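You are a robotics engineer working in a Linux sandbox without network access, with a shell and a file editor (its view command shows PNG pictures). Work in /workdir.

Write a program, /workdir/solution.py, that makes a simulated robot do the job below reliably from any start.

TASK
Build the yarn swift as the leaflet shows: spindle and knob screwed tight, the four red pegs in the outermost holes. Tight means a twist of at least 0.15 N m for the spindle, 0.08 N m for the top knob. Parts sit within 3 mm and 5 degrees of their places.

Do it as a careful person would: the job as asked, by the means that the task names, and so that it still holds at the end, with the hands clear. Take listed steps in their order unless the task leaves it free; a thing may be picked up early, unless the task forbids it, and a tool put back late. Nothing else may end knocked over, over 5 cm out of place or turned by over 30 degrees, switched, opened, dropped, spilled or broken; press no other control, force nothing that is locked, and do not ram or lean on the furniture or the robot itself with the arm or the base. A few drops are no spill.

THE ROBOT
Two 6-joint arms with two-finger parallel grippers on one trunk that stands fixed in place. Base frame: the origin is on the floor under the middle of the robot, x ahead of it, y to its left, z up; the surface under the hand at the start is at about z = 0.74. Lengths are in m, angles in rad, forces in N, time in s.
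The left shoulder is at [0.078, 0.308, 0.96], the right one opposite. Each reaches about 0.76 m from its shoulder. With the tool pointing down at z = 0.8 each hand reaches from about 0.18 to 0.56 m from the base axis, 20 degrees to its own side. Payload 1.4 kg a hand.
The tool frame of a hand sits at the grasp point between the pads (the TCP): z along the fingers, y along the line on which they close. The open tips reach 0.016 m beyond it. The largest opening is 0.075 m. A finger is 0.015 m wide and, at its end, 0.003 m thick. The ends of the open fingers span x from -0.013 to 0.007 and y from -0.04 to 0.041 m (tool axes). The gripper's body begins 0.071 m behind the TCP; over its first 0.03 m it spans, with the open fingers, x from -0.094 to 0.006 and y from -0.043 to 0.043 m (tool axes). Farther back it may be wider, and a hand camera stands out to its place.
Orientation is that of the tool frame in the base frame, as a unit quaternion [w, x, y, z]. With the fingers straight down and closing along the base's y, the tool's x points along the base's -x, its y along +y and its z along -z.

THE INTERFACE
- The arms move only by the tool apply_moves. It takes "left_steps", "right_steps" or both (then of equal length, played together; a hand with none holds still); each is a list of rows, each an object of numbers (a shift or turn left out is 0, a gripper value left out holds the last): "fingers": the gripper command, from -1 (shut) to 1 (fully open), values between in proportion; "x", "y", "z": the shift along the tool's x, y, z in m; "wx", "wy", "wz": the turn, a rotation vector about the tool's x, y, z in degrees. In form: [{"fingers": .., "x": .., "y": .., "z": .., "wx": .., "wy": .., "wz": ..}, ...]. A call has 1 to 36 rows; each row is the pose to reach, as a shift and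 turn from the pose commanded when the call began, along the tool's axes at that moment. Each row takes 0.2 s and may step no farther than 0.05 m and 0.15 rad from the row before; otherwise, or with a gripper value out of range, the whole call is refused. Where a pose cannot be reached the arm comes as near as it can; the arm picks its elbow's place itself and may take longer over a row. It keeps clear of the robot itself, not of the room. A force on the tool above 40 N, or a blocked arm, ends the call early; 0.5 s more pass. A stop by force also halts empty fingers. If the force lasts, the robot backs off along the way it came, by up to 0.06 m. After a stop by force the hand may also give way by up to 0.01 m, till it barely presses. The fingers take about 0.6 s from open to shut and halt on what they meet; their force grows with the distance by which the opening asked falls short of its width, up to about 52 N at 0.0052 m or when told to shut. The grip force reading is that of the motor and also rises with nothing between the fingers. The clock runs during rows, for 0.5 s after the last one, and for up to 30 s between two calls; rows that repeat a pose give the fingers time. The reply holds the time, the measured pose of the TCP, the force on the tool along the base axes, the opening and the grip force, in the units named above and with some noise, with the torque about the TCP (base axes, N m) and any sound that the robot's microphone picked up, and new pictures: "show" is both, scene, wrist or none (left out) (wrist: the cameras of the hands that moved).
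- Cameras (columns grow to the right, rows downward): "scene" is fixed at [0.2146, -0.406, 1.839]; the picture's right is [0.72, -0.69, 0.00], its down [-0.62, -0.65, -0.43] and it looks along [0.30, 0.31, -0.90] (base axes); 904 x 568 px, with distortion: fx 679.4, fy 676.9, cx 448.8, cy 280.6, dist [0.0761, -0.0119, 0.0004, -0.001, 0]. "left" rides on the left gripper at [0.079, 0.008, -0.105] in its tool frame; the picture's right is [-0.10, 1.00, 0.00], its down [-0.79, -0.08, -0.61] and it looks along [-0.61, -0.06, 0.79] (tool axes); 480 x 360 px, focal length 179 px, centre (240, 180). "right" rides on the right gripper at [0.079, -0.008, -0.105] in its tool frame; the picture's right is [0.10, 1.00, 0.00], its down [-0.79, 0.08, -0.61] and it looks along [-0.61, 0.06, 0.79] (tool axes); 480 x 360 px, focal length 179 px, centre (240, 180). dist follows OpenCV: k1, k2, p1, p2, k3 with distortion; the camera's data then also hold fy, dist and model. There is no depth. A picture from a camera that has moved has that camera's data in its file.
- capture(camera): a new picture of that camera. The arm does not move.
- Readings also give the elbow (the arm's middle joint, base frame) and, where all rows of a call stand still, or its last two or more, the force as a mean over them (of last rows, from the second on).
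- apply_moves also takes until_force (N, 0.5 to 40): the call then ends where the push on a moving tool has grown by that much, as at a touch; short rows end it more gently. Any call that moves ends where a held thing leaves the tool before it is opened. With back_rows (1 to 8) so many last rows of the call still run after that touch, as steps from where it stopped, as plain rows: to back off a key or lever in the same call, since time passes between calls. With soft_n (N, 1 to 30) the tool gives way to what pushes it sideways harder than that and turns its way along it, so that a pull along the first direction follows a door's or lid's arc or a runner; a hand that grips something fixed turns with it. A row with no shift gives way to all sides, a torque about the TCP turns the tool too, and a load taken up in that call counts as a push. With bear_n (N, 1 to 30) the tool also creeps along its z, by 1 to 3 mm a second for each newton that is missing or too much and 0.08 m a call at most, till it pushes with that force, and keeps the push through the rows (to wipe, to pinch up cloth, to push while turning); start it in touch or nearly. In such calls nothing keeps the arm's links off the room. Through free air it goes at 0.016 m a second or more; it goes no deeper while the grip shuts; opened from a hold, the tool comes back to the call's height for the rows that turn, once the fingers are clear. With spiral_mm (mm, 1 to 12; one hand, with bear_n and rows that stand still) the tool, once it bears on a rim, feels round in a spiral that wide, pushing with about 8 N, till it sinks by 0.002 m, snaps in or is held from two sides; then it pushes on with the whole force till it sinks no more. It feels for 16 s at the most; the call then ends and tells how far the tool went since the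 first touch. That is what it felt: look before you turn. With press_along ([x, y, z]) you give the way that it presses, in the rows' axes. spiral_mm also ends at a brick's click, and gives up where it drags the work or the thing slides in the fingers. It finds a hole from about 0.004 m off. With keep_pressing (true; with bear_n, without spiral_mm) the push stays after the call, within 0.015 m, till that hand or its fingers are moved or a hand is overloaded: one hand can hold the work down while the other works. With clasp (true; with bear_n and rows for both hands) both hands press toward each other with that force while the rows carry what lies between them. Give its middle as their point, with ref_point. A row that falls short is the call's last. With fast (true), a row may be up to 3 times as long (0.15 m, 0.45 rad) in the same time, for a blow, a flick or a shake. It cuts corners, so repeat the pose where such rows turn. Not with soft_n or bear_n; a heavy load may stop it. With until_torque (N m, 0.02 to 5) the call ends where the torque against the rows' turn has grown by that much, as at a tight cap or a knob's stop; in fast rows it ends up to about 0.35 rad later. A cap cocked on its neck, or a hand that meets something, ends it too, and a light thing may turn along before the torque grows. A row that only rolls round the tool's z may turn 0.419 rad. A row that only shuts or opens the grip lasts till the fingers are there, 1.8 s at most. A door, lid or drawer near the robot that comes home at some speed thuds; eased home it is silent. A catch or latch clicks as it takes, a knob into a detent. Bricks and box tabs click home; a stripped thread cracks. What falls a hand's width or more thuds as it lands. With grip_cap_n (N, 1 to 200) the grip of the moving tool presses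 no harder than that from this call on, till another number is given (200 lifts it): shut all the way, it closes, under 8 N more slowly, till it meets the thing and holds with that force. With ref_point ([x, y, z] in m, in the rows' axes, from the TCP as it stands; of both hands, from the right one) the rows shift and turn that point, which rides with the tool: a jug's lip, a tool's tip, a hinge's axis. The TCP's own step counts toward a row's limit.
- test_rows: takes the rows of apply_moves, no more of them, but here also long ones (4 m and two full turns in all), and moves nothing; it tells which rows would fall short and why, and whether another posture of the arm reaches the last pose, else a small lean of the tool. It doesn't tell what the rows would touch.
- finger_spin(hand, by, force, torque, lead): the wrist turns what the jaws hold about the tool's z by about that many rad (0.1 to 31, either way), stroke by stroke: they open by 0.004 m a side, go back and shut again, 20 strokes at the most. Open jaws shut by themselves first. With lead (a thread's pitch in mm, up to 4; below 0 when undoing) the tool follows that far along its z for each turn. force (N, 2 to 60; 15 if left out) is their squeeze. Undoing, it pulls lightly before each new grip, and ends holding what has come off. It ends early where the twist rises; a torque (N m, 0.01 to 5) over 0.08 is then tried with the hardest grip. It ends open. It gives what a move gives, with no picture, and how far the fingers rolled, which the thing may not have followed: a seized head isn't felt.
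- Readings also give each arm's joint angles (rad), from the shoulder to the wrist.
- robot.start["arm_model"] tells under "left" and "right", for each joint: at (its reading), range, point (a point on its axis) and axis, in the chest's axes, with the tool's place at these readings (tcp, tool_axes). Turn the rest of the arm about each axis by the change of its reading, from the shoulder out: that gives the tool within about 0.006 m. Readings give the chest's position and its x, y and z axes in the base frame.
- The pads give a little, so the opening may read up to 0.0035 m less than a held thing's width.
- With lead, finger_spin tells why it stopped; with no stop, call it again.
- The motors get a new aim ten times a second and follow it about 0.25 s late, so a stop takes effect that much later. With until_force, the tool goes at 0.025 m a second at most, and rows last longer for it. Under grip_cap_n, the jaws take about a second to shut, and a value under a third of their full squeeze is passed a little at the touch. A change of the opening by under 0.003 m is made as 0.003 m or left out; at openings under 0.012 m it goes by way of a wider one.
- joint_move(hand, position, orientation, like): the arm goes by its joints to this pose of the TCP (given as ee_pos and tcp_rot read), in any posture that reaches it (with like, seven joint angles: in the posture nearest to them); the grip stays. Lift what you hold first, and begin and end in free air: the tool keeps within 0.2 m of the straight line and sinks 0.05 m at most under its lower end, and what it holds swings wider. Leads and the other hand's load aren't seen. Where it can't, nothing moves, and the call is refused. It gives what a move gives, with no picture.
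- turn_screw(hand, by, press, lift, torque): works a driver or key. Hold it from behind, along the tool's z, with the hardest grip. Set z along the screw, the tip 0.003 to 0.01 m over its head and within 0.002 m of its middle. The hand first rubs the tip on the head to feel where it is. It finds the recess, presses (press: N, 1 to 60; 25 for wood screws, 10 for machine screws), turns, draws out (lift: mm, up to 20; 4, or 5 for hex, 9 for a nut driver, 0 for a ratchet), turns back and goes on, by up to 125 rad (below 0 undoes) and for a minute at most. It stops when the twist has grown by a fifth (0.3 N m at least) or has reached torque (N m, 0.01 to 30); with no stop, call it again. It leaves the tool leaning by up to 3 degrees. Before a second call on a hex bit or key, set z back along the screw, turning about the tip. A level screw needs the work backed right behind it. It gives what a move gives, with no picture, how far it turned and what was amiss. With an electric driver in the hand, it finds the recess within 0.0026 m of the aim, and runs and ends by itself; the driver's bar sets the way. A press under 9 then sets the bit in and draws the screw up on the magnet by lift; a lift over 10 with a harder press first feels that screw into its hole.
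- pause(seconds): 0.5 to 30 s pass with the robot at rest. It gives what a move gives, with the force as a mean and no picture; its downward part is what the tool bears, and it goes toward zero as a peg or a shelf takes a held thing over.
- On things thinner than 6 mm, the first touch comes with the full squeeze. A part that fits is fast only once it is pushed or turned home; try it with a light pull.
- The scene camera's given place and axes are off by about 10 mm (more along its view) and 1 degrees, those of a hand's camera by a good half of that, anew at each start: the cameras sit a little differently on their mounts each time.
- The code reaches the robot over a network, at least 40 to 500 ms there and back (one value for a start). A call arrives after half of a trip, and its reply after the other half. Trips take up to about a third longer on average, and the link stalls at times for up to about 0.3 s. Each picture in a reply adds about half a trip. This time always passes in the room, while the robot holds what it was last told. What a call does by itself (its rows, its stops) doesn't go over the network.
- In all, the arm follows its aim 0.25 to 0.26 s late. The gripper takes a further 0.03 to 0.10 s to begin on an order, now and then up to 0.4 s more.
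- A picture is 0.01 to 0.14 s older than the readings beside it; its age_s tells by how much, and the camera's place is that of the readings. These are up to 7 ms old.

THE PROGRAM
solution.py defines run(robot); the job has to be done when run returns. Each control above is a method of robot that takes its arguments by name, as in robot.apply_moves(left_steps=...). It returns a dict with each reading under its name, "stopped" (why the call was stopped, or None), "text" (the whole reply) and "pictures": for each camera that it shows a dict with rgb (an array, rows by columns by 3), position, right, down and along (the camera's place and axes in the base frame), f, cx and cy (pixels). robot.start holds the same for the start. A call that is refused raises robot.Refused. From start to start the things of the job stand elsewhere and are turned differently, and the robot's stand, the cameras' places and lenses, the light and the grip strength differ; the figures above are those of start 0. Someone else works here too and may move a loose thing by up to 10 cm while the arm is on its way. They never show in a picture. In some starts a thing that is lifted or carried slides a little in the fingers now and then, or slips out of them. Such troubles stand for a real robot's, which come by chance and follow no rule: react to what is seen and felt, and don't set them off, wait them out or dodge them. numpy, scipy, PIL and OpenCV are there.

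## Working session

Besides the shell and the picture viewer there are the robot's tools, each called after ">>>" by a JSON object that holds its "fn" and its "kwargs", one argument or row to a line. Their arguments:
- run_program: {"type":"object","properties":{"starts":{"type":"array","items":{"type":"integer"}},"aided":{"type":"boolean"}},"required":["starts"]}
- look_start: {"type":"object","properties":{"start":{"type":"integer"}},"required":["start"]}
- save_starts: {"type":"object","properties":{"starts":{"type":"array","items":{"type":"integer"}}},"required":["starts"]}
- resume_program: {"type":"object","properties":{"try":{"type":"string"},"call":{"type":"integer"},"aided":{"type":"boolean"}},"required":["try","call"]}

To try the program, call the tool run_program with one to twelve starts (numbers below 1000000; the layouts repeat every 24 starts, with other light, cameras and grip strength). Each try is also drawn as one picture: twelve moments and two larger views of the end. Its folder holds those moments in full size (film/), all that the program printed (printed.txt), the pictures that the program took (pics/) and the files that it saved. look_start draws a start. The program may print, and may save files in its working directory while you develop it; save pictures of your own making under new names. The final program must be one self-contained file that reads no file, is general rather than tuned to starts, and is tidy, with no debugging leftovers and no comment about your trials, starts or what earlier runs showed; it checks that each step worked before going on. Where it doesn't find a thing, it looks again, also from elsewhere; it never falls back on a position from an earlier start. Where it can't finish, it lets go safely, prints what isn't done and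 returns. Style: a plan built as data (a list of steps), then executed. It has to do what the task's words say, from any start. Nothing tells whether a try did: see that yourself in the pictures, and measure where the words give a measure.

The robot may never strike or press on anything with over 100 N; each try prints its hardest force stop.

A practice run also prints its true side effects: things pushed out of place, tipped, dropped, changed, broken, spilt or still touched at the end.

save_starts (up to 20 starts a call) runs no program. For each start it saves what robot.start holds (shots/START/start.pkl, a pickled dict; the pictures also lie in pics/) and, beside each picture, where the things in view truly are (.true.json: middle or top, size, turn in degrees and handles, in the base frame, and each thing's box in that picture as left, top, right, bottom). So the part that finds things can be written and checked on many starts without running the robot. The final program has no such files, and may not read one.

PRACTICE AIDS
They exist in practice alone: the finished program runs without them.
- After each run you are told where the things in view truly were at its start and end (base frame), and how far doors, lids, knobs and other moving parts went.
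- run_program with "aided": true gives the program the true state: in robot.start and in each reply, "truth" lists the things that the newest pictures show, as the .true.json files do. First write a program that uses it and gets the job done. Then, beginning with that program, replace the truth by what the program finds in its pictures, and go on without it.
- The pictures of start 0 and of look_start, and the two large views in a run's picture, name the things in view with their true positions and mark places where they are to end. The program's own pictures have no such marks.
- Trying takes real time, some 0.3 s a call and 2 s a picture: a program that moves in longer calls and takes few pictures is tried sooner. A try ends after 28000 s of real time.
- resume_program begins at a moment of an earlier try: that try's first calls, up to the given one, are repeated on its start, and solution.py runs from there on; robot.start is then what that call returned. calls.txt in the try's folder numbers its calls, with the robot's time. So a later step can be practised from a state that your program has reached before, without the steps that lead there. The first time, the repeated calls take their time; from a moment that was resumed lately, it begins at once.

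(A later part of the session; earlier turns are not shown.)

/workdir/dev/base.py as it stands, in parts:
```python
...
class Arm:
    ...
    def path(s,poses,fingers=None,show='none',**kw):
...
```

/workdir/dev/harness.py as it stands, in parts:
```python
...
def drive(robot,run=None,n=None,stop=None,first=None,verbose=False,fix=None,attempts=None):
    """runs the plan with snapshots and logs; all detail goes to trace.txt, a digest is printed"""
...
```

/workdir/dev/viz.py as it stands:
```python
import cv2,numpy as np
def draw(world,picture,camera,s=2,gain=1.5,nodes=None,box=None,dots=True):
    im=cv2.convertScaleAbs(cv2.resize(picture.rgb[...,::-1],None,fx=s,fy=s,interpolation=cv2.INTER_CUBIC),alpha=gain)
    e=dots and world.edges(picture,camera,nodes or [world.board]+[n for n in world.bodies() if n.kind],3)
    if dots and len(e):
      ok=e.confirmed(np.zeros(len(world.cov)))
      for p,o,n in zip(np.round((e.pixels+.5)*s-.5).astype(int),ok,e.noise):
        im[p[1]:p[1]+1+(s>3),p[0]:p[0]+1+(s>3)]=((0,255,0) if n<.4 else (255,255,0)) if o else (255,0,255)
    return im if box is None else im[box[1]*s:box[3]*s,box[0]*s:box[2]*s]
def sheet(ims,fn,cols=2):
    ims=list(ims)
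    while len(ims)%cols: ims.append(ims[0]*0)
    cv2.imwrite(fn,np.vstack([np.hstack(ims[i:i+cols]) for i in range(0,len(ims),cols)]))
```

>>> {"fn": "run_program", "kwargs": {
  "starts": [1,5,14,19],
  "aided": true
}}

```text
start 1: the program ran to its end; ended at 136 s after 50 calls; force stops 0; side effects: none; picture: runs/041_start1/film.png
truly, at the start (base frame, m): studded foot middle [0.485, 0.0, 0.763], turned -90.0 degrees; cross foot middle [0.512, -0.352, 0.758], turned -178.0 degrees; wooden collar middle [0.556, -0.158, 0.768], turned -5.0 degrees; bearing ring middle [0.365, -0.437, 0.744], turned -1.0 degrees; lower arm middle [0.278, 0.0, 0.757], turned -90.0 degrees; upper arm middle [0.338, 0.0, 0.757], turned -90.0 degrees; brass washer middle [0.305, -0.27, 0.758], turned -90.0 degrees; skein peg middle [0.56, 0.325, 0.796], turned -90.0 degrees; skein peg middle [0.49, 0.325, 0.796], turned -90.0 degrees; skein peg middle [0.56, 0.27, 0.796], turned -90.0 degrees; skein peg middle [0.49, 0.27, 0.796], turned -90.0 degrees; spindle middle [0.56, 0.19, 0.788], turned -90.0 degrees; top knob middle [0.45, -0.255, 0.757], turned -90.0 degrees; tea towel middle [0.402, 0.501, 0.76], its own corners [[0.445, 0.488, 0.741], [0.481, 0.608, 0.742], [0.404, 0.588, 0.742], [0.287, 0.444, 0.741]], 24% lying open; work board middle [0.43, 0.0, 0.752], turned -90.0 degrees; swift leaflet middle [0.745, -0.34, 0.873], turned -90.0 degrees
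truly, at the end (base frame, m): studded foot middle [0.485, 0.0, 0.763], turned -90.0 degrees; cross foot middle [0.485, 0.0, 0.758], turned -180.0 degrees; wooden collar middle [0.556, -0.158, 0.768], turned -5.0 degrees; bearing ring middle [0.365, -0.437, 0.744], turned -1.0 degrees; lower arm middle [0.278, 0.0, 0.757], turned -90.0 degrees; upper arm middle [0.338, 0.0, 0.757], turned -90.0 degrees; brass washer middle [0.305, -0.27, 0.758], turned -90.0 degrees; skein peg middle [0.56, 0.325, 0.796], turned -90.0 degrees; skein peg middle [0.49, 0.325, 0.796], turned -90.0 degrees; skein peg middle [0.56, 0.27, 0.796], turned -90.0 degrees; skein peg middle [0.49, 0.27, 0.796], turned -90.0 degrees; spindle middle [0.485, 0.0, 0.814], turned -120.0 degrees; top knob middle [0.45, -0.255, 0.757], turned -90.0 degrees; work board middle [0.43, 0.0, 0.752], turned -90.0 degrees; swift leaflet middle [0.745, -0.34, 0.873], turned -90.0 degrees
0@15/52s 1@35/84s 2@50/104s

start 5: the program ran to its end; ended at 130 s after 51 calls; force stops 0; side effects: none; picture: runs/041_start5/film.png
truly, at the start (base frame, m): studded foot middle [0.537, 0.06, 0.763], turned -91.0 degrees; cross foot middle [0.519, -0.275, 0.758], turned -1.0 degrees; wooden collar middle [0.473, -0.052, 0.768], turned -4.0 degrees; bearing ring middle [0.51, -0.366, 0.744], turned -124.0 degrees; lower arm middle [0.33, 0.065, 0.757], turned -91.0 degrees; upper arm middle [0.39, 0.064, 0.757], turned -91.0 degrees; brass washer middle [0.35, -0.206, 0.758], turned -91.0 degrees; skein peg middle [0.62, 0.383, 0.796], turned -91.0 degrees; skein peg middle [0.551, 0.385, 0.796], turned -91.0 degrees; skein peg middle [0.619, 0.328, 0.796], turned -91.0 degrees; skein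 peg middle [0.549, 0.33, 0.796], turned -91.0 degrees; spindle middle [0.617, 0.248, 0.788], turned -91.0 degrees; top knob middle [0.496, -0.194, 0.757], turned -91.0 degrees; tea towel middle [0.452, 0.551, 0.76], its own corners [[0.495, 0.538, 0.741], [0.531, 0.658, 0.742], [0.454, 0.638, 0.742], [0.337, 0.494, 0.741]], 24% lying open; work board middle [0.482, 0.061, 0.752], turned -91.0 degrees
truly, at the end (base frame, m): studded foot middle [0.536, 0.058, 0.763], turned -91.0 degrees; cross foot middle [0.536, 0.059, 0.758], turned -1.0 degrees; wooden collar middle [0.473, -0.052, 0.768], turned -4.0 degrees; bearing ring middle [0.51, -0.366, 0.744], turned -124.0 degrees; lower arm middle [0.33, 0.065, 0.757], turned -91.0 degrees; upper arm middle [0.39, 0.064, 0.757], turned -91.0 degrees; brass washer middle [0.35, -0.206, 0.758], turned -91.0 degrees; skein peg middle [0.551, 0.385, 0.796], turned -91.0 degrees; skein peg middle [0.549, 0.33, 0.796], turned -91.0 degrees; spindle middle [0.536, 0.058, 0.814], turned -123.0 degrees; top knob middle [0.496, -0.194, 0.757], turned -91.0 degrees; work board middle [0.482, 0.061, 0.752], turned -91.0 degrees; swift leaflet middle [0.797, -0.234, 0.873], turned -91.0 degrees
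0@11/35s 1@36/78s 2@51/99s

start 14: the program ran to its end; ended at 122 s after 41 calls; force stops 0; side effects: none; picture: runs/041_start14/film.png
truly, at the start (base frame, m): studded foot middle [0.435, 0.16, 0.763], turned -90.0 degrees; cross foot middle [0.424, -0.175, 0.758], turned 0.0 degrees; wooden collar middle [0.501, -0.017, 0.768], turned 33.0 degrees; bearing ring middle [0.347, -0.257, 0.744], turned 179.0 degrees; lower arm middle [0.228, 0.161, 0.757], turned -90.0 degrees; upper arm middle [0.288, 0.161, 0.757], turned -90.0 degrees; brass washer middle [0.254, -0.109, 0.758], turned -90.0 degrees; skein peg middle [0.512, 0.485, 0.796], turned -90.0 degrees; skein peg middle [0.442, 0.485, 0.796], turned -90.0 degrees; skein peg middle [0.511, 0.43, 0.796], turned -90.0 degrees; skein peg middle [0.441, 0.43, 0.796], turned -90.0 degrees; spindle middle [0.511, 0.35, 0.788], turned -90.0 degrees; top knob middle [0.399, -0.095, 0.757], turned -90.0 degrees; work board middle [0.38, 0.16, 0.752], turned -90.0 degrees; swift leaflet middle [0.688, -0.136, 0.873], turned -88.0 degrees
truly, at the end (base frame, m): studded foot middle [0.435, 0.161, 0.763], turned -90.0 degrees; cross foot middle [0.435, 0.16, 0.758], turned 0.0 degrees; wooden collar middle [0.501, -0.017, 0.768], turned 33.0 degrees; bearing ring middle [0.347, -0.257, 0.744], turned 179.0 degrees; lower arm middle [0.228, 0.161, 0.757], turned -90.0 degrees; upper arm middle [0.288, 0.161, 0.757], turned -90.0 degrees; brass washer middle [0.254, -0.109, 0.758], turned -90.0 degrees; skein peg middle [0.512, 0.485, 0.796], turned -90.0 degrees; skein peg middle [0.442, 0.485, 0.796], turned -90.0 degrees; skein peg middle [0.511, 0.43, 0.796], turned -90.0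 degrees; skein peg middle [0.441, 0.43, 0.796], turned -90.0 degrees; spindle middle [0.435, 0.161, 0.814], turned -120.0 degrees; top knob middle [0.399, -0.095, 0.757], turned -90.0 degrees; work board middle [0.38, 0.16, 0.752], turned -90.0 degrees; swift leaflet middle [0.688, -0.136, 0.873], turned -88.0 degrees
0@11/32s 1@28/64s 2@41/87s

start 19: the program ran to its end; ended at 129 s after 45 calls; force stops 0; side effects: none; picture: runs/041_start19/film.png
truly, at the start (base frame, m): studded foot middle [0.441, 0.157, 0.763], turned -91.0 degrees; cross foot middle [0.428, -0.178, 0.758], turned -1.0 degrees; wooden collar middle [0.514, 0.003, 0.768], turned -105.0 degrees; bearing ring middle [0.51, -0.117, 0.752], turned 178.0 degrees; lower arm middle [0.234, 0.159, 0.757], turned -91.0 degrees; upper arm middle [0.294, 0.158, 0.757], turned -91.0 degrees; brass washer middle [0.258, -0.111, 0.758], turned -91.0 degrees; skein peg middle [0.519, 0.481, 0.796], turned -91.0 degrees; skein peg middle [0.449, 0.482, 0.796], turned -91.0 degrees; skein peg middle [0.518, 0.426, 0.796], turned -91.0 degrees; skein peg middle [0.448, 0.427, 0.796], turned -91.0 degrees; spindle middle [0.518, 0.346, 0.788], turned -91.0 degrees; top knob middle [0.404, -0.098, 0.757], turned -91.0 degrees; tea towel middle [0.352, 0.651, 0.76], its own corners [[0.395, 0.638, 0.741], [0.431, 0.758, 0.742], [0.354, 0.738, 0.742], [0.237, 0.594, 0.741]], 24% lying open; work board middle [0.386, 0.157, 0.752], turned -91.0 degrees; swift leaflet middle [0.696, -0.102, 0.873], turned -89.0 degrees
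truly, at the end (base frame, m): studded foot middle [0.44, 0.155, 0.763], turned -91.0 degrees; cross foot middle [0.439, 0.155, 0.758], turned -1.0 degrees; wooden collar middle [0.514, 0.003, 0.768], turned -105.0 degrees; bearing ring middle [0.51, -0.117, 0.752], turned 178.0 degrees; lower arm middle [0.234, 0.159, 0.757], turned -91.0 degrees; upper arm middle [0.294, 0.158, 0.757], turned -91.0 degrees; brass washer middle [0.258, -0.111, 0.758], turned -91.0 degrees; skein peg middle [0.519, 0.481, 0.796], turned -91.0 degrees; skein peg middle [0.449, 0.482, 0.796], turned -91.0 degrees; skein peg middle [0.518, 0.426, 0.796], turned -91.0 degrees; skein peg middle [0.448, 0.427, 0.796], turned -91.0 degrees; spindle middle [0.44, 0.155, 0.814], turned -122.0 degrees; top knob middle [0.404, -0.098, 0.757], turned -91.0 degrees; work board middle [0.386, 0.157, 0.752], turned -91.0 degrees; swift leaflet middle [0.696, -0.102, 0.873], turned -89.0 degrees
0@10/32s 1@31/74s 2@45/98s
```

```bash
cd /workdir && cat > solution.py <<'E'
import sys; sys.path.insert(0,'/workdir/dev')
from harness import *
def run(robot): drive(robot,verbose=True,attempts=3)
E
```

```text
(no output)
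```

>>> {"fn": "run_program", "kwargs": {
  "starts": [24,27,29,32,36,40,43,45],
  "aided": true
}}

```text
start 24: the program ran to its end; ended at 944 s after 396 calls; force stops 0; side effects: ys upper is still touched; picture: runs/042_start24/film.png
truly, at the start (base frame, m): studded foot middle [0.495, -0.001, 0.763], turned -89.0 degrees; cross foot middle [0.493, -0.336, 0.758], turned 1.0 degrees; wooden collar middle [0.575, -0.199, 0.768], turned -89.0 degrees; bearing ring middle [0.549, -0.259, 0.752], turned 30.0 degrees; lower arm middle [0.288, -0.006, 0.757], turned -89.0 degrees; upper arm middle [0.348, -0.005, 0.757], turned -89.0 degrees; brass washer middle [0.322, -0.276, 0.758], turned -89.0 degrees; skein peg middle [0.562, 0.326, 0.796], turned -89.0 degrees; skein peg middle [0.492, 0.324, 0.796], turned -89.0 degrees; skein peg middle [0.563, 0.271, 0.796], turned -89.0 degrees; skein peg middle [0.493, 0.269, 0.796], turned -89.0 degrees; spindle middle [0.565, 0.191, 0.788], turned -89.0 degrees; top knob middle [0.466, -0.257, 0.757], turned -89.0 degrees; tea towel middle [0.402, 0.501, 0.76], its own corners [[0.445, 0.488, 0.741], [0.481, 0.608, 0.742], [0.404, 0.588, 0.742], [0.287, 0.444, 0.741]], 24% lying open
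truly, at the end (base frame, m): studded foot middle [0.498, 0.001, 0.764], turned -91.0 degrees; cross foot middle [0.497, 0.001, 0.758], turned 0.0 degrees; wooden collar middle [0.498, 0.0, 0.788], turned -70.0 degrees; bearing ring middle [0.497, 0.0, 0.812], turned 58.0 degrees; lower arm middle [0.497, 0.0, 0.825], turned -88.0 degrees; upper arm middle [0.53, -0.001, 0.858], turned 2.0 degrees; brass washer middle [0.323, -0.276, 0.758], turned -89.0 degrees; skein peg middle [0.563, 0.325, 0.796], turned -89.0 degrees; skein peg middle [0.564, 0.27, 0.796], turned -89.0 degrees; skein peg middle [0.494, 0.268, 0.796], turned -89.0 degrees; spindle middle [0.498, 0.001, 0.808], turned -144.0 degrees; top knob middle [0.467, -0.258, 0.757], turned -89.0 degrees; work board middle [0.441, -0.003, 0.752], turned -89.0 degrees; swift leaflet middle [0.745, -0.34, 0.873], turned -90.0 degrees
!! 7 @295 the upper arm does not go home in fit>bring>place>sink [([526, 0, 857], 1.0, 1)]
!! 7 @345 the upper arm does not go home in fit>bring>place>sink [([528, -1, 858], 1.0, 1)]
!! 7 @396 the upper arm does not go home in fit>bring>place>sink [([530, -1, 858], 2.0, 2)]
GAVE UP at lay the upper arm into the lower one
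0@19/70s 1@34/98s 2@57/149s 3@162/367s 4@199/447s 5@218/475s 6@242/517s 7@396/976s

start 27: the program ran to its end; ended at 1047 s after 444 calls; force stops 0; side effects: none; picture: runs/042_start27/film.png
truly, at the start (base frame, m): studded foot middle [0.435, 0.05, 0.763], turned -90.0 degrees; cross foot middle [0.425, -0.285, 0.758], turned 0.0 degrees; wooden collar middle [0.537, -0.084, 0.768], turned 22.0 degrees; bearing ring middle [0.526, -0.217, 0.752], turned -130.0 degrees; lower arm middle [0.228, 0.05, 0.757], turned -90.0 degrees; upper arm middle [0.288, 0.05, 0.757], turned -90.0 degrees; brass washer middle [0.255, -0.22, 0.758], turned -90.0 degrees; skein peg middle [0.51, 0.375, 0.796], turned -90.0 degrees; skein peg middle [0.44, 0.375, 0.796], turned -90.0 degrees; skein peg middle [0.51, 0.32, 0.796], turned -90.0 degrees; skein peg middle [0.44, 0.32, 0.796], turned -90.0 degrees; spindle middle [0.51, 0.24, 0.788], turned -90.0 degrees; top knob middle [0.4, -0.205, 0.757], turned -90.0 degrees; tea towel middle [0.352, 0.551, 0.76], its own corners [[0.395, 0.538, 0.741], [0.431, 0.658, 0.742], [0.354, 0.638, 0.742], [0.237, 0.494, 0.741]], 24% lying open; work board middle [0.38, 0.05, 0.752], turned -90.0 degrees; swift leaflet middle [0.688, -0.29, 0.873], turned -90.0 degrees
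truly, at the end (base frame, m): studded foot middle [0.395, 0.115, 0.764], turned -90.0 degrees; cross foot middle [0.395, 0.115, 0.758], turned 0.0 degrees; wooden collar middle [0.396, 0.115, 0.788], turned 43.0 degrees; lower arm middle [0.395, 0.116, 0.825], turned -90.0 degrees; upper arm middle [0.395, 0.116, 0.825], turned 0.0 degrees; skein peg middle [0.51, 0.375, 0.796], turned -90.0 degrees; skein peg middle [0.44, 0.375, 0.796], turned -90.0 degrees; skein peg middle [0.51, 0.32, 0.796], turned -90.0 degrees; skein peg middle [0.397, -0.074, 0.868], turned -139.0 degrees; top knob middle [0.395, 0.115, 0.848], turned -51.0 degrees; work board middle [0.38, 0.05, 0.752], turned -90.0 degrees; swift leaflet middle [0.688, -0.29, 0.873], turned -90.0 degrees
!! 0 @25 not found: spindle in survey>find [([435, 50, 763], -90.0, 0)]
!! 14 @393 the peg 1 does not sit right in peg>fit>bring>place [([398, -74, 868], -139.0, 0)]
!! 14 @419 the peg 1 does not sit right in peg>fit>bring>place [([398, -74, 868], -139.0, 0)]
!! 14 @444 the peg 1 does not sit right in peg>fit>bring>place [([397, -74, 868], -139.0, 0)]
GAVE UP at put peg 1 into an outermost hole
0@42/104s 1@66/144s 2@82/173s 3@166/340s 4@191/383s 5@214/421s 6@230/445s 7@245/468s 8@253/481s 9@266/509s 10@268/515s 11@281/548s 12@361/775s 13@370/797s 14@444/948s

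start 29: the program ran to its end; ended at 1314 s after 562 calls; force stops 0; side effects: none; picture: runs/042_start29/film.png
truly, at the start (base frame, m): studded foot middle [0.537, 0.06, 0.763], turned -91.0 degrees; cross foot middle [0.519, -0.275, 0.758], turned -1.0 degrees; wooden collar middle [0.473, -0.052, 0.768], turned -4.0 degrees; bearing ring middle [0.51, -0.366, 0.744], turned -124.0 degrees; lower arm middle [0.33, 0.065, 0.757], turned -91.0 degrees; upper arm middle [0.39, 0.064, 0.757], turned -91.0 degrees; brass washer middle [0.35, -0.206, 0.758], turned -91.0 degrees; skein peg middle [0.62, 0.383, 0.796], turned -91.0 degrees; skein peg middle [0.551, 0.385, 0.796], turned -91.0 degrees; skein peg middle [0.619, 0.328, 0.796], turned -91.0 degrees; skein peg middle [0.549, 0.33, 0.796], turned -91.0 degrees; spindle middle [0.617, 0.248, 0.788], turned -91.0 degrees; top knob middle [0.496, -0.194, 0.757], turned -91.0 degrees; tea towel middle [0.452, 0.551, 0.76], its own corners [[0.495, 0.538, 0.741], [0.531, 0.658, 0.742], [0.454, 0.638, 0.742], [0.337, 0.494, 0.741]], 24% lying open; work board middle [0.482, 0.061, 0.752], turned -91.0 degrees
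truly, at the end (base frame, m): studded foot middle [0.43, 0.1, 0.764], turned -104.0 degrees; cross foot middle [0.43, 0.101, 0.758], turned -13.0 degrees; wooden collar middle [0.43, 0.1, 0.788], turned 4.0 degrees; lower arm middle [0.43, 0.101, 0.825], turned 88.0 degrees; upper arm middle [0.43, 0.101, 0.825], turned -2.0 degrees; skein peg middle [0.621, 0.383, 0.796], turned -91.0 degrees; skein peg middle [0.551, 0.384, 0.796], turned -91.0 degrees; skein peg middle [0.619, 0.328, 0.796], turned -91.0 degrees; skein peg middle [0.424, -0.089, 0.868], turned -151.0 degrees; top knob middle [0.43, 0.1, 0.848], turned -59.0 degrees; work board middle [0.482, 0.061, 0.752], turned -91.0 degrees; swift leaflet middle [0.797, -0.234, 0.873], turned -91.0 degrees
!! 7 @363 the upper arm does not go home in fit>bring>place>sink [([536, 60, 838], 17.0, 0)]
!! 14 @513 the peg 1 does not sit right in peg>fit>bring>place [([428, -90, 868], -151.0, 0)]
!! 14 @539 the peg 1 does not sit right in peg>fit>bring>place [([427, -89, 868], -152.0, 0)]
!! 14 @562 the peg 1 does not sit right in peg>fit>bring>place [([424, -89, 868], -151.0, 0)]
GAVE UP at put peg 1 into an outermost hole
0@15/57s 1@30/83s 2@47/110s 3@161/316s 4@182/349s 5@202/381s 6@218/411s 7@375/775s 8@383/799s 9@398/836s 10@400/842s 11@414/874s 12@496/1209s 13@496/1209s 14@562/1350s

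start 32: the program ran to its end; ended at 1167 s after 448 calls; force stops 0; side effects: none; picture: runs/042_start32/film.png
truly, at the start (base frame, m): studded foot middle [0.485, 0.0, 0.763], turned -90.0 degrees; cross foot middle [0.475, -0.335, 0.758], turned 0.0 degrees; wooden collar middle [0.555, -0.152, 0.768], turned -46.0 degrees; bearing ring middle [0.55, -0.265, 0.752], turned -90.0 degrees; lower arm middle [0.278, 0.0, 0.757], turned -90.0 degrees; upper arm middle [0.338, 0.0, 0.757], turned -90.0 degrees; brass washer middle [0.305, -0.27, 0.758], turned -90.0 degrees; skein peg middle [0.56, 0.325, 0.796], turned -90.0 degrees; skein peg middle [0.49, 0.325, 0.796], turned -90.0 degrees; skein peg middle [0.56, 0.27, 0.796], turned -90.0 degrees; skein peg middle [0.49, 0.27, 0.796], turned -90.0 degrees; spindle middle [0.56, 0.19, 0.788], turned -90.0 degrees; top knob middle [0.45, -0.255, 0.757], turned -90.0 degrees; tea towel middle [0.402, 0.501, 0.76], its own corners [[0.445, 0.488, 0.741], [0.481, 0.608, 0.742], [0.404, 0.588, 0.742], [0.287, 0.444, 0.741]], 24% lying open; work board middle [0.43, 0.0, 0.752], turned -90.0 degrees
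truly, at the end (base frame, m): studded foot middle [0.415, 0.118, 0.764], turned -117.0 degrees; cross foot middle [0.415, 0.118, 0.758], turned -25.0 degrees; wooden collar middle [0.415, 0.118, 0.788], turned -33.0 degrees; lower arm middle [0.415, 0.118, 0.825], turned -92.0 degrees; upper arm middle [0.415, 0.119, 0.825], turned 178.0 degrees; skein peg middle [0.56, 0.325, 0.796], turned -90.0 degrees; skein peg middle [0.49, 0.325, 0.796], turned -90.0 degrees; skein peg middle [0.56, 0.27, 0.796], turned -90.0 degrees; skein peg middle [0.408, -0.072, 0.868], turned -130.0 degrees; top knob middle [0.415, 0.118, 0.848], turned -58.0 degrees; work board middle [0.43, 0.0, 0.752], turned -90.0 degrees; swift leaflet middle [0.737, -0.325, 0.873], turned -90.0 degrees
!! 14 @400 the peg 1 does not sit right in peg>fit>bring>place [([410, -72, 868], -131.0, 0)]
!! 14 @425 the peg 1 does not sit right in peg>fit>bring>place [([410, -72, 868], -131.0, 0)]
!! 14 @448 the peg 1 does not sit right in peg>fit>bring>place [([408, -72, 868], -130.0, 0)]
GAVE UP at put peg 1 into an outermost hole
0@15/57s 1@30/86s 2@47/119s 3@149/338s 4@170/374s 5@206/445s 6@226/477s 7@254/542s 8@263/561s 9@276/582s 10@278/587s 11@291/612s 12@372/896s 13@380/921s 14@448/1087s

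start 36: the program ran to its end; ended at 743 s after 245 calls; force stops 0; side effects: ys lower is still touched; picture: runs/042_start36/film.png
truly, at the start (base frame, m): studded foot middle [0.435, 0.05, 0.763], turned -90.0 degrees; cross foot middle [0.36, -0.28, 0.758], turned -3.0 degrees; wooden collar middle [0.539, -0.093, 0.768], turned -89.0 degrees; bearing ring middle [0.38, -0.388, 0.744], turned -175.0 degrees; lower arm middle [0.228, 0.05, 0.757], turned -90.0 degrees; upper arm middle [0.288, 0.05, 0.757], turned -90.0 degrees; brass washer middle [0.255, -0.22, 0.758], turned -90.0 degrees; skein peg middle [0.51, 0.375, 0.796], turned -90.0 degrees; skein peg middle [0.44, 0.375, 0.796], turned -90.0 degrees; skein peg middle [0.51, 0.32, 0.796], turned -90.0 degrees; skein peg middle [0.44, 0.32, 0.796], turned -90.0 degrees; spindle middle [0.51, 0.24, 0.788], turned -90.0 degrees; top knob middle [0.4, -0.205, 0.757], turned -90.0 degrees; tea towel middle [0.352, 0.551, 0.76], its own corners [[0.395, 0.538, 0.741], [0.431, 0.658, 0.742], [0.354, 0.638, 0.742], [0.237, 0.494, 0.741]], 24% lying open; work board middle [0.38, 0.05, 0.752], turned -90.0 degrees; swift leaflet middle [0.69, -0.283, 0.873], turned -92.0 degrees
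truly, at the end (base frame, m): studded foot middle [0.383, -0.042, 0.764], turned -98.0 degrees; cross foot middle [0.383, -0.042, 0.758], turned -7.0 degrees; wooden collar middle [0.384, -0.042, 0.788], turned -66.0 degrees; bearing ring middle [0.383, -0.042, 0.812], turned -123.0 degrees; lower arm middle [0.234, 0.447, 0.967], turned 29.0 degrees; upper arm middle [0.259, 0.048, 0.757], turned -97.0 degrees; brass washer middle [0.255, -0.22, 0.758], turned -90.0 degrees; skein peg middle [0.503, 0.368, 0.795], turned -89.0 degrees; skein peg middle [0.504, 0.312, 0.795], turned -89.0 degrees; skein peg middle [0.44, 0.32, 0.796], turned -90.0 degrees; spindle middle [0.383, -0.042, 0.808], turned -151.0 degrees; top knob middle [0.4, -0.205, 0.757], turned -90.0 degrees; tea towel middle [0.352, 0.551, 0.76], its own corners [[0.395, 0.538, 0.741], [0.431, 0.658, 0.742], [0.354, 0.638, 0.742], [0.237, 0.494, 0.741]], 24% lying open; swift leaflet middle [0.69, -0.283, 0.873], turned -92.0 degrees; work board middle [0.38, 0.05, 0.752], turned -90.0 degrees; orange t-shirt middle [0.646, 0.558, 0.773], its own corners (two of the hem, then the upper outer ends) [[0.689, 0.543, 0.741], [0.635, 0.538, 0.741], [0.547, 0.539, 0.741], [0.691, 0.61, 0.741]], the middle of its top edge [0.616, 0.56, 0.797], 19% lying open
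!! 6 @206 the studded foot is not where it was in mount>fit>bring>place>sink>sight [([436, 51, 764], -92.0, 0)]
!! 6 @225 not found: studded foot in recover>find [([234, 449, 967], 29.0, 28)]
!! 6 @245 not found: studded foot in recover>find [([234, 447, 967], 29.0, 31)]
GAVE UP at put the lower arm on
0@15/58s 1@33/95s 2@47/121s 3@132/313s 4@157/360s 5@184/415s 6@245/623s

start 40: the program ran to its end; ended at 1166 s after 567 calls; force stops 0; side effects: none; picture: runs/042_start40/film.png
truly, at the start (base frame, m): studded foot middle [0.485, 0.1, 0.763], turned -90.0 degrees; cross foot middle [0.475, -0.235, 0.758], turned 0.0 degrees; wooden collar middle [0.58, -0.085, 0.768], turned 26.0 degrees; bearing ring middle [0.559, -0.149, 0.752], turned -157.0 degrees; lower arm middle [0.278, 0.1, 0.757], turned -90.0 degrees; upper arm middle [0.338, 0.1, 0.757], turned -90.0 degrees; brass washer middle [0.305, -0.17, 0.758], turned -90.0 degrees; skein peg middle [0.56, 0.425, 0.796], turned -90.0 degrees; skein peg middle [0.49, 0.425, 0.796], turned -90.0 degrees; skein peg middle [0.56, 0.37, 0.796], turned -90.0 degrees; skein peg middle [0.49, 0.37, 0.796], turned -90.0 degrees; spindle middle [0.56, 0.29, 0.788], turned -90.0 degrees; top knob middle [0.45, -0.155, 0.757], turned -90.0 degrees; tea towel middle [0.402, 0.601, 0.76], its own corners [[0.445, 0.588, 0.741], [0.481, 0.708, 0.742], [0.404, 0.688, 0.742], [0.287, 0.544, 0.741]], 24% lying open
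truly, at the end (base frame, m): studded foot middle [0.402, 0.131, 0.764], turned -103.0 degrees; cross foot middle [0.402, 0.13, 0.758], turned -12.0 degrees; wooden collar middle [0.403, 0.131, 0.788], turned 47.0 degrees; lower arm middle [0.402, 0.131, 0.825], turned 87.0 degrees; upper arm middle [0.402, 0.131, 0.825], turned -2.0 degrees; brass washer middle [0.402, 0.131, 0.836], turned -71.0 degrees; skein peg middle [0.56, 0.425, 0.796], turned -90.0 degrees; skein peg middle [0.49, 0.425, 0.796], turned -90.0 degrees; skein peg middle [0.56, 0.37, 0.796], turned -90.0 degrees; skein peg middle [0.393, -0.06, 0.868], turned -142.0 degrees; top knob middle [0.402, 0.131, 0.848], turned -78.0 degrees; work board middle [0.43, 0.1, 0.752], turned -90.0 degrees; swift leaflet middle [0.725, -0.228, 0.873], turned -91.0 degrees
!! 4 @162 the collar is not where it was in fit>bring>take>sight [([581, -84, 781], 29.0, 1)]
!! 14 @519 the peg 1 does not sit right in peg>fit>bring>place [([394, -59, 868], -142.0, 0)]
!! 14 @546 the peg 1 does not sit right in peg>fit>bring>place [([392, -60, 868], -142.0, 0)]
!! 14 @567 the peg 1 does not sit right in peg>fit>bring>place [([393, -60, 868], -142.0, 0)]
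GAVE UP at put peg 1 into an outermost hole
0@11/31s 1@59/119s 2@72/141s 3@156/327s 4@194/398s 5@214/429s 6@234/462s 7@256/503s 8@264/524s 9@276/544s 10@277/546s 11@290/567s 12@490/1095s 13@498/1115s 14@567/1275s

start 43: the program ran to its end; ended at 552 s after 201 calls; force stops 0; side effects: none; picture: runs/042_start43/film.png
truly, at the start (base frame, m): studded foot middle [0.441, 0.157, 0.763], turned -91.0 degrees; cross foot middle [0.428, -0.178, 0.758], turned -1.0 degrees; wooden collar middle [0.514, 0.003, 0.768], turned -105.0 degrees; bearing ring middle [0.51, -0.117, 0.752], turned 178.0 degrees; lower arm middle [0.234, 0.159, 0.757], turned -91.0 degrees; upper arm middle [0.294, 0.158, 0.757], turned -91.0 degrees; brass washer middle [0.258, -0.111, 0.758], turned -91.0 degrees; skein peg middle [0.519, 0.481, 0.796], turned -91.0 degrees; skein peg middle [0.449, 0.482, 0.796], turned -91.0 degrees; skein peg middle [0.518, 0.426, 0.796], turned -91.0 degrees; skein peg middle [0.448, 0.427, 0.796], turned -91.0 degrees; spindle middle [0.518, 0.346, 0.788], turned -91.0 degrees; top knob middle [0.404, -0.098, 0.757], turned -91.0 degrees; tea towel middle [0.352, 0.651, 0.76], its own corners [[0.395, 0.638, 0.741], [0.431, 0.758, 0.742], [0.354, 0.738, 0.742], [0.237, 0.594, 0.741]], 24% lying open
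truly, at the end (base frame, m): studded foot middle [0.435, 0.154, 0.764], turned -92.0 degrees; cross foot middle [0.435, 0.155, 0.758], turned -1.0 degrees; wooden collar middle [0.434, 0.155, 0.788], turned -81.0 degrees; bearing ring middle [0.51, -0.117, 0.752], turned 178.0 degrees; lower arm middle [0.234, 0.159, 0.757], turned -91.0 degrees; upper arm middle [0.294, 0.158, 0.757], turned -91.0 degrees; brass washer middle [0.258, -0.111, 0.758], turned -91.0 degrees; skein peg middle [0.519, 0.481, 0.796], turned -91.0 degrees; skein peg middle [0.449, 0.482, 0.796], turned -91.0 degrees; skein peg middle [0.518, 0.426, 0.796], turned -91.0 degrees; skein peg middle [0.448, 0.427, 0.796], turned -91.0 degrees; spindle middle [0.435, 0.154, 0.808], turned -147.0 degrees; top knob middle [0.404, -0.098, 0.757], turned -91.0 degrees; tea towel middle [0.352, 0.651, 0.76], its own corners [[0.395, 0.638, 0.741], [0.431, 0.758, 0.742], [0.354, 0.738, 0.742], [0.237, 0.594, 0.741]], 24% lying open; swift leaflet middle [0.696, -0.102, 0.873], turned -89.0 degrees; work board middle [0.386, 0.158, 0.752], turned -91.0 degrees
!! 4 @166 the collar is not where it was in fit>bring>place>sight [([437, 151, 874], -97.0, 4)]
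!! 4 @182 not found: collar in recover>find [([434, 155, 788], -81.0, 0)]
!! 4 @201 not found: collar in recover>find [([434, 155, 788], -81.0, 0)]
GAVE UP at put the collar on
0@11/38s 1@58/142s 2@73/168s 3@160/353s 4@201/430s

start 45: the program ran to its end; ended at 1137 s after 468 calls; force stops 0; side effects: none; picture: runs/042_start45/film.png
truly, at the start (base frame, m): studded foot middle [0.537, 0.166, 0.763], turned -92.0 degrees; cross foot middle [0.517, -0.169, 0.758], turned -2.0 degrees; wooden collar middle [0.621, 0.019, 0.768], turned -23.0 degrees; bearing ring middle [0.419, -0.268, 0.744], turned 15.0 degrees; lower arm middle [0.33, 0.172, 0.757], turned -92.0 degrees; upper arm middle [0.39, 0.17, 0.757], turned -92.0 degrees; brass washer middle [0.349, -0.098, 0.758], turned -92.0 degrees; skein peg middle [0.622, 0.488, 0.796], turned -92.0 degrees; skein peg middle [0.552, 0.491, 0.796], turned -92.0 degrees; skein peg middle [0.62, 0.434, 0.796], turned -92.0 degrees; skein peg middle [0.55, 0.436, 0.796], turned -92.0 degrees; spindle middle [0.618, 0.354, 0.788], turned -92.0 degrees; top knob middle [0.494, -0.088, 0.757], turned -92.0 degrees; tea towel middle [0.452, 0.651, 0.76], its own corners [[0.495, 0.638, 0.741], [0.531, 0.758, 0.742], [0.454, 0.738, 0.742], [0.337, 0.594, 0.741]], 24% lying open; work board middle [0.482, 0.168, 0.752], turned -92.0 degrees
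truly, at the end (base frame, m): studded foot middle [0.432, 0.123, 0.764], turned -94.0 degrees; cross foot middle [0.432, 0.123, 0.758], turned 177.0 degrees; wooden collar middle [0.432, 0.123, 0.788], turned -15.0 degrees; lower arm middle [0.431, 0.124, 0.825], turned 88.0 degrees; upper arm middle [0.431, 0.123, 0.825], turned -2.0 degrees; skein peg middle [0.622, 0.488, 0.796], turned -92.0 degrees; skein peg middle [0.552, 0.491, 0.796], turned -92.0 degrees; skein peg middle [0.62, 0.434, 0.796], turned -92.0 degrees; skein peg middle [0.424, -0.067, 0.868], turned -151.0 degrees; top knob middle [0.432, 0.123, 0.848], turned -134.0 degrees; work board middle [0.482, 0.168, 0.752], turned -92.0 degrees; swift leaflet middle [0.789, -0.183, 0.873], turned -91.0 degrees
!! 14 @422 the peg 1 does not sit right in peg>fit>bring>place [([425, -67, 868], -151.0, 0)]
!! 14 @447 the peg 1 does not sit right in peg>fit>bring>place [([426, -66, 868], -151.0, 0)]
!! 14 @468 the peg 1 does not sit right in peg>fit>bring>place [([424, -67, 868], -151.0, 0)]
GAVE UP at put peg 1 into an outermost hole
0@11/38s 1@60/144s 2@73/166s 3@167/352s 4@188/386s 5@235/465s 6@256/502s 7@277/545s 8@285/561s 9@299/581s 10@303/595s 11@321/628s 12@401/905s 13@401/905s 14@468/1063s
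```

```bash
df -h /workdir | tail -1; du -sh /workdir/runs
```

```text
/dev/vda        252G  3.1G   79G   4% /
1.5G	/workdir/runs
```

```bash
cd /workdir && ls && wc -l src/*.py dev/*.py && cat build.sh && cat solution.py && nproc && free -g
```

```text
build.sh
dev
pics
runs
shots
solution.py
src
start0
tmp
   164 src/a_geometry.py
   230 src/b_shapes.py
   525 src/c_vision.py
   158 src/d_hands.py
   192 src/e_planning.py
   132 src/f_bench.py
   249 src/g_skills.py
   205 src/h_steps.py
    63 dev/base.py
    85 dev/eye.py
  1846 dev/final.py
    99 dev/fit0.py
    46 dev/geo.py
   111 dev/harness.py
    38 dev/resid.py
    17 dev/show.py
  1859 dev/swift.py
    10 dev/tl.py
    12 dev/truth.py
    13 dev/viz.py
  6054 total
#!/bin/bash
# dev/swift.py keeps the TRACE lines; dev/final.py is the program without them
cd /workdir; cat src/[a-z]_*.py > dev/swift.py
grep -v '^ *TRACE(' dev/swift.py > dev/final.py
cat >> dev/swift.py <<'F'


def TRACE(*values):
    print(" ", *[(v * (1e3 if len(v) == 6 else 1)).round(1).tolist() if isinstance(v, np.ndarray) else v for v in values], end=";")
F
import sys; sys.path.insert(0,'/workdir/dev')
from harness import *
def run(robot): drive(robot,verbose=True,attempts=3)
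2
               total        used        free      shared  buff/cache   available
Mem:               3           0           3           0           0           3
Swap:              0           0           0
```

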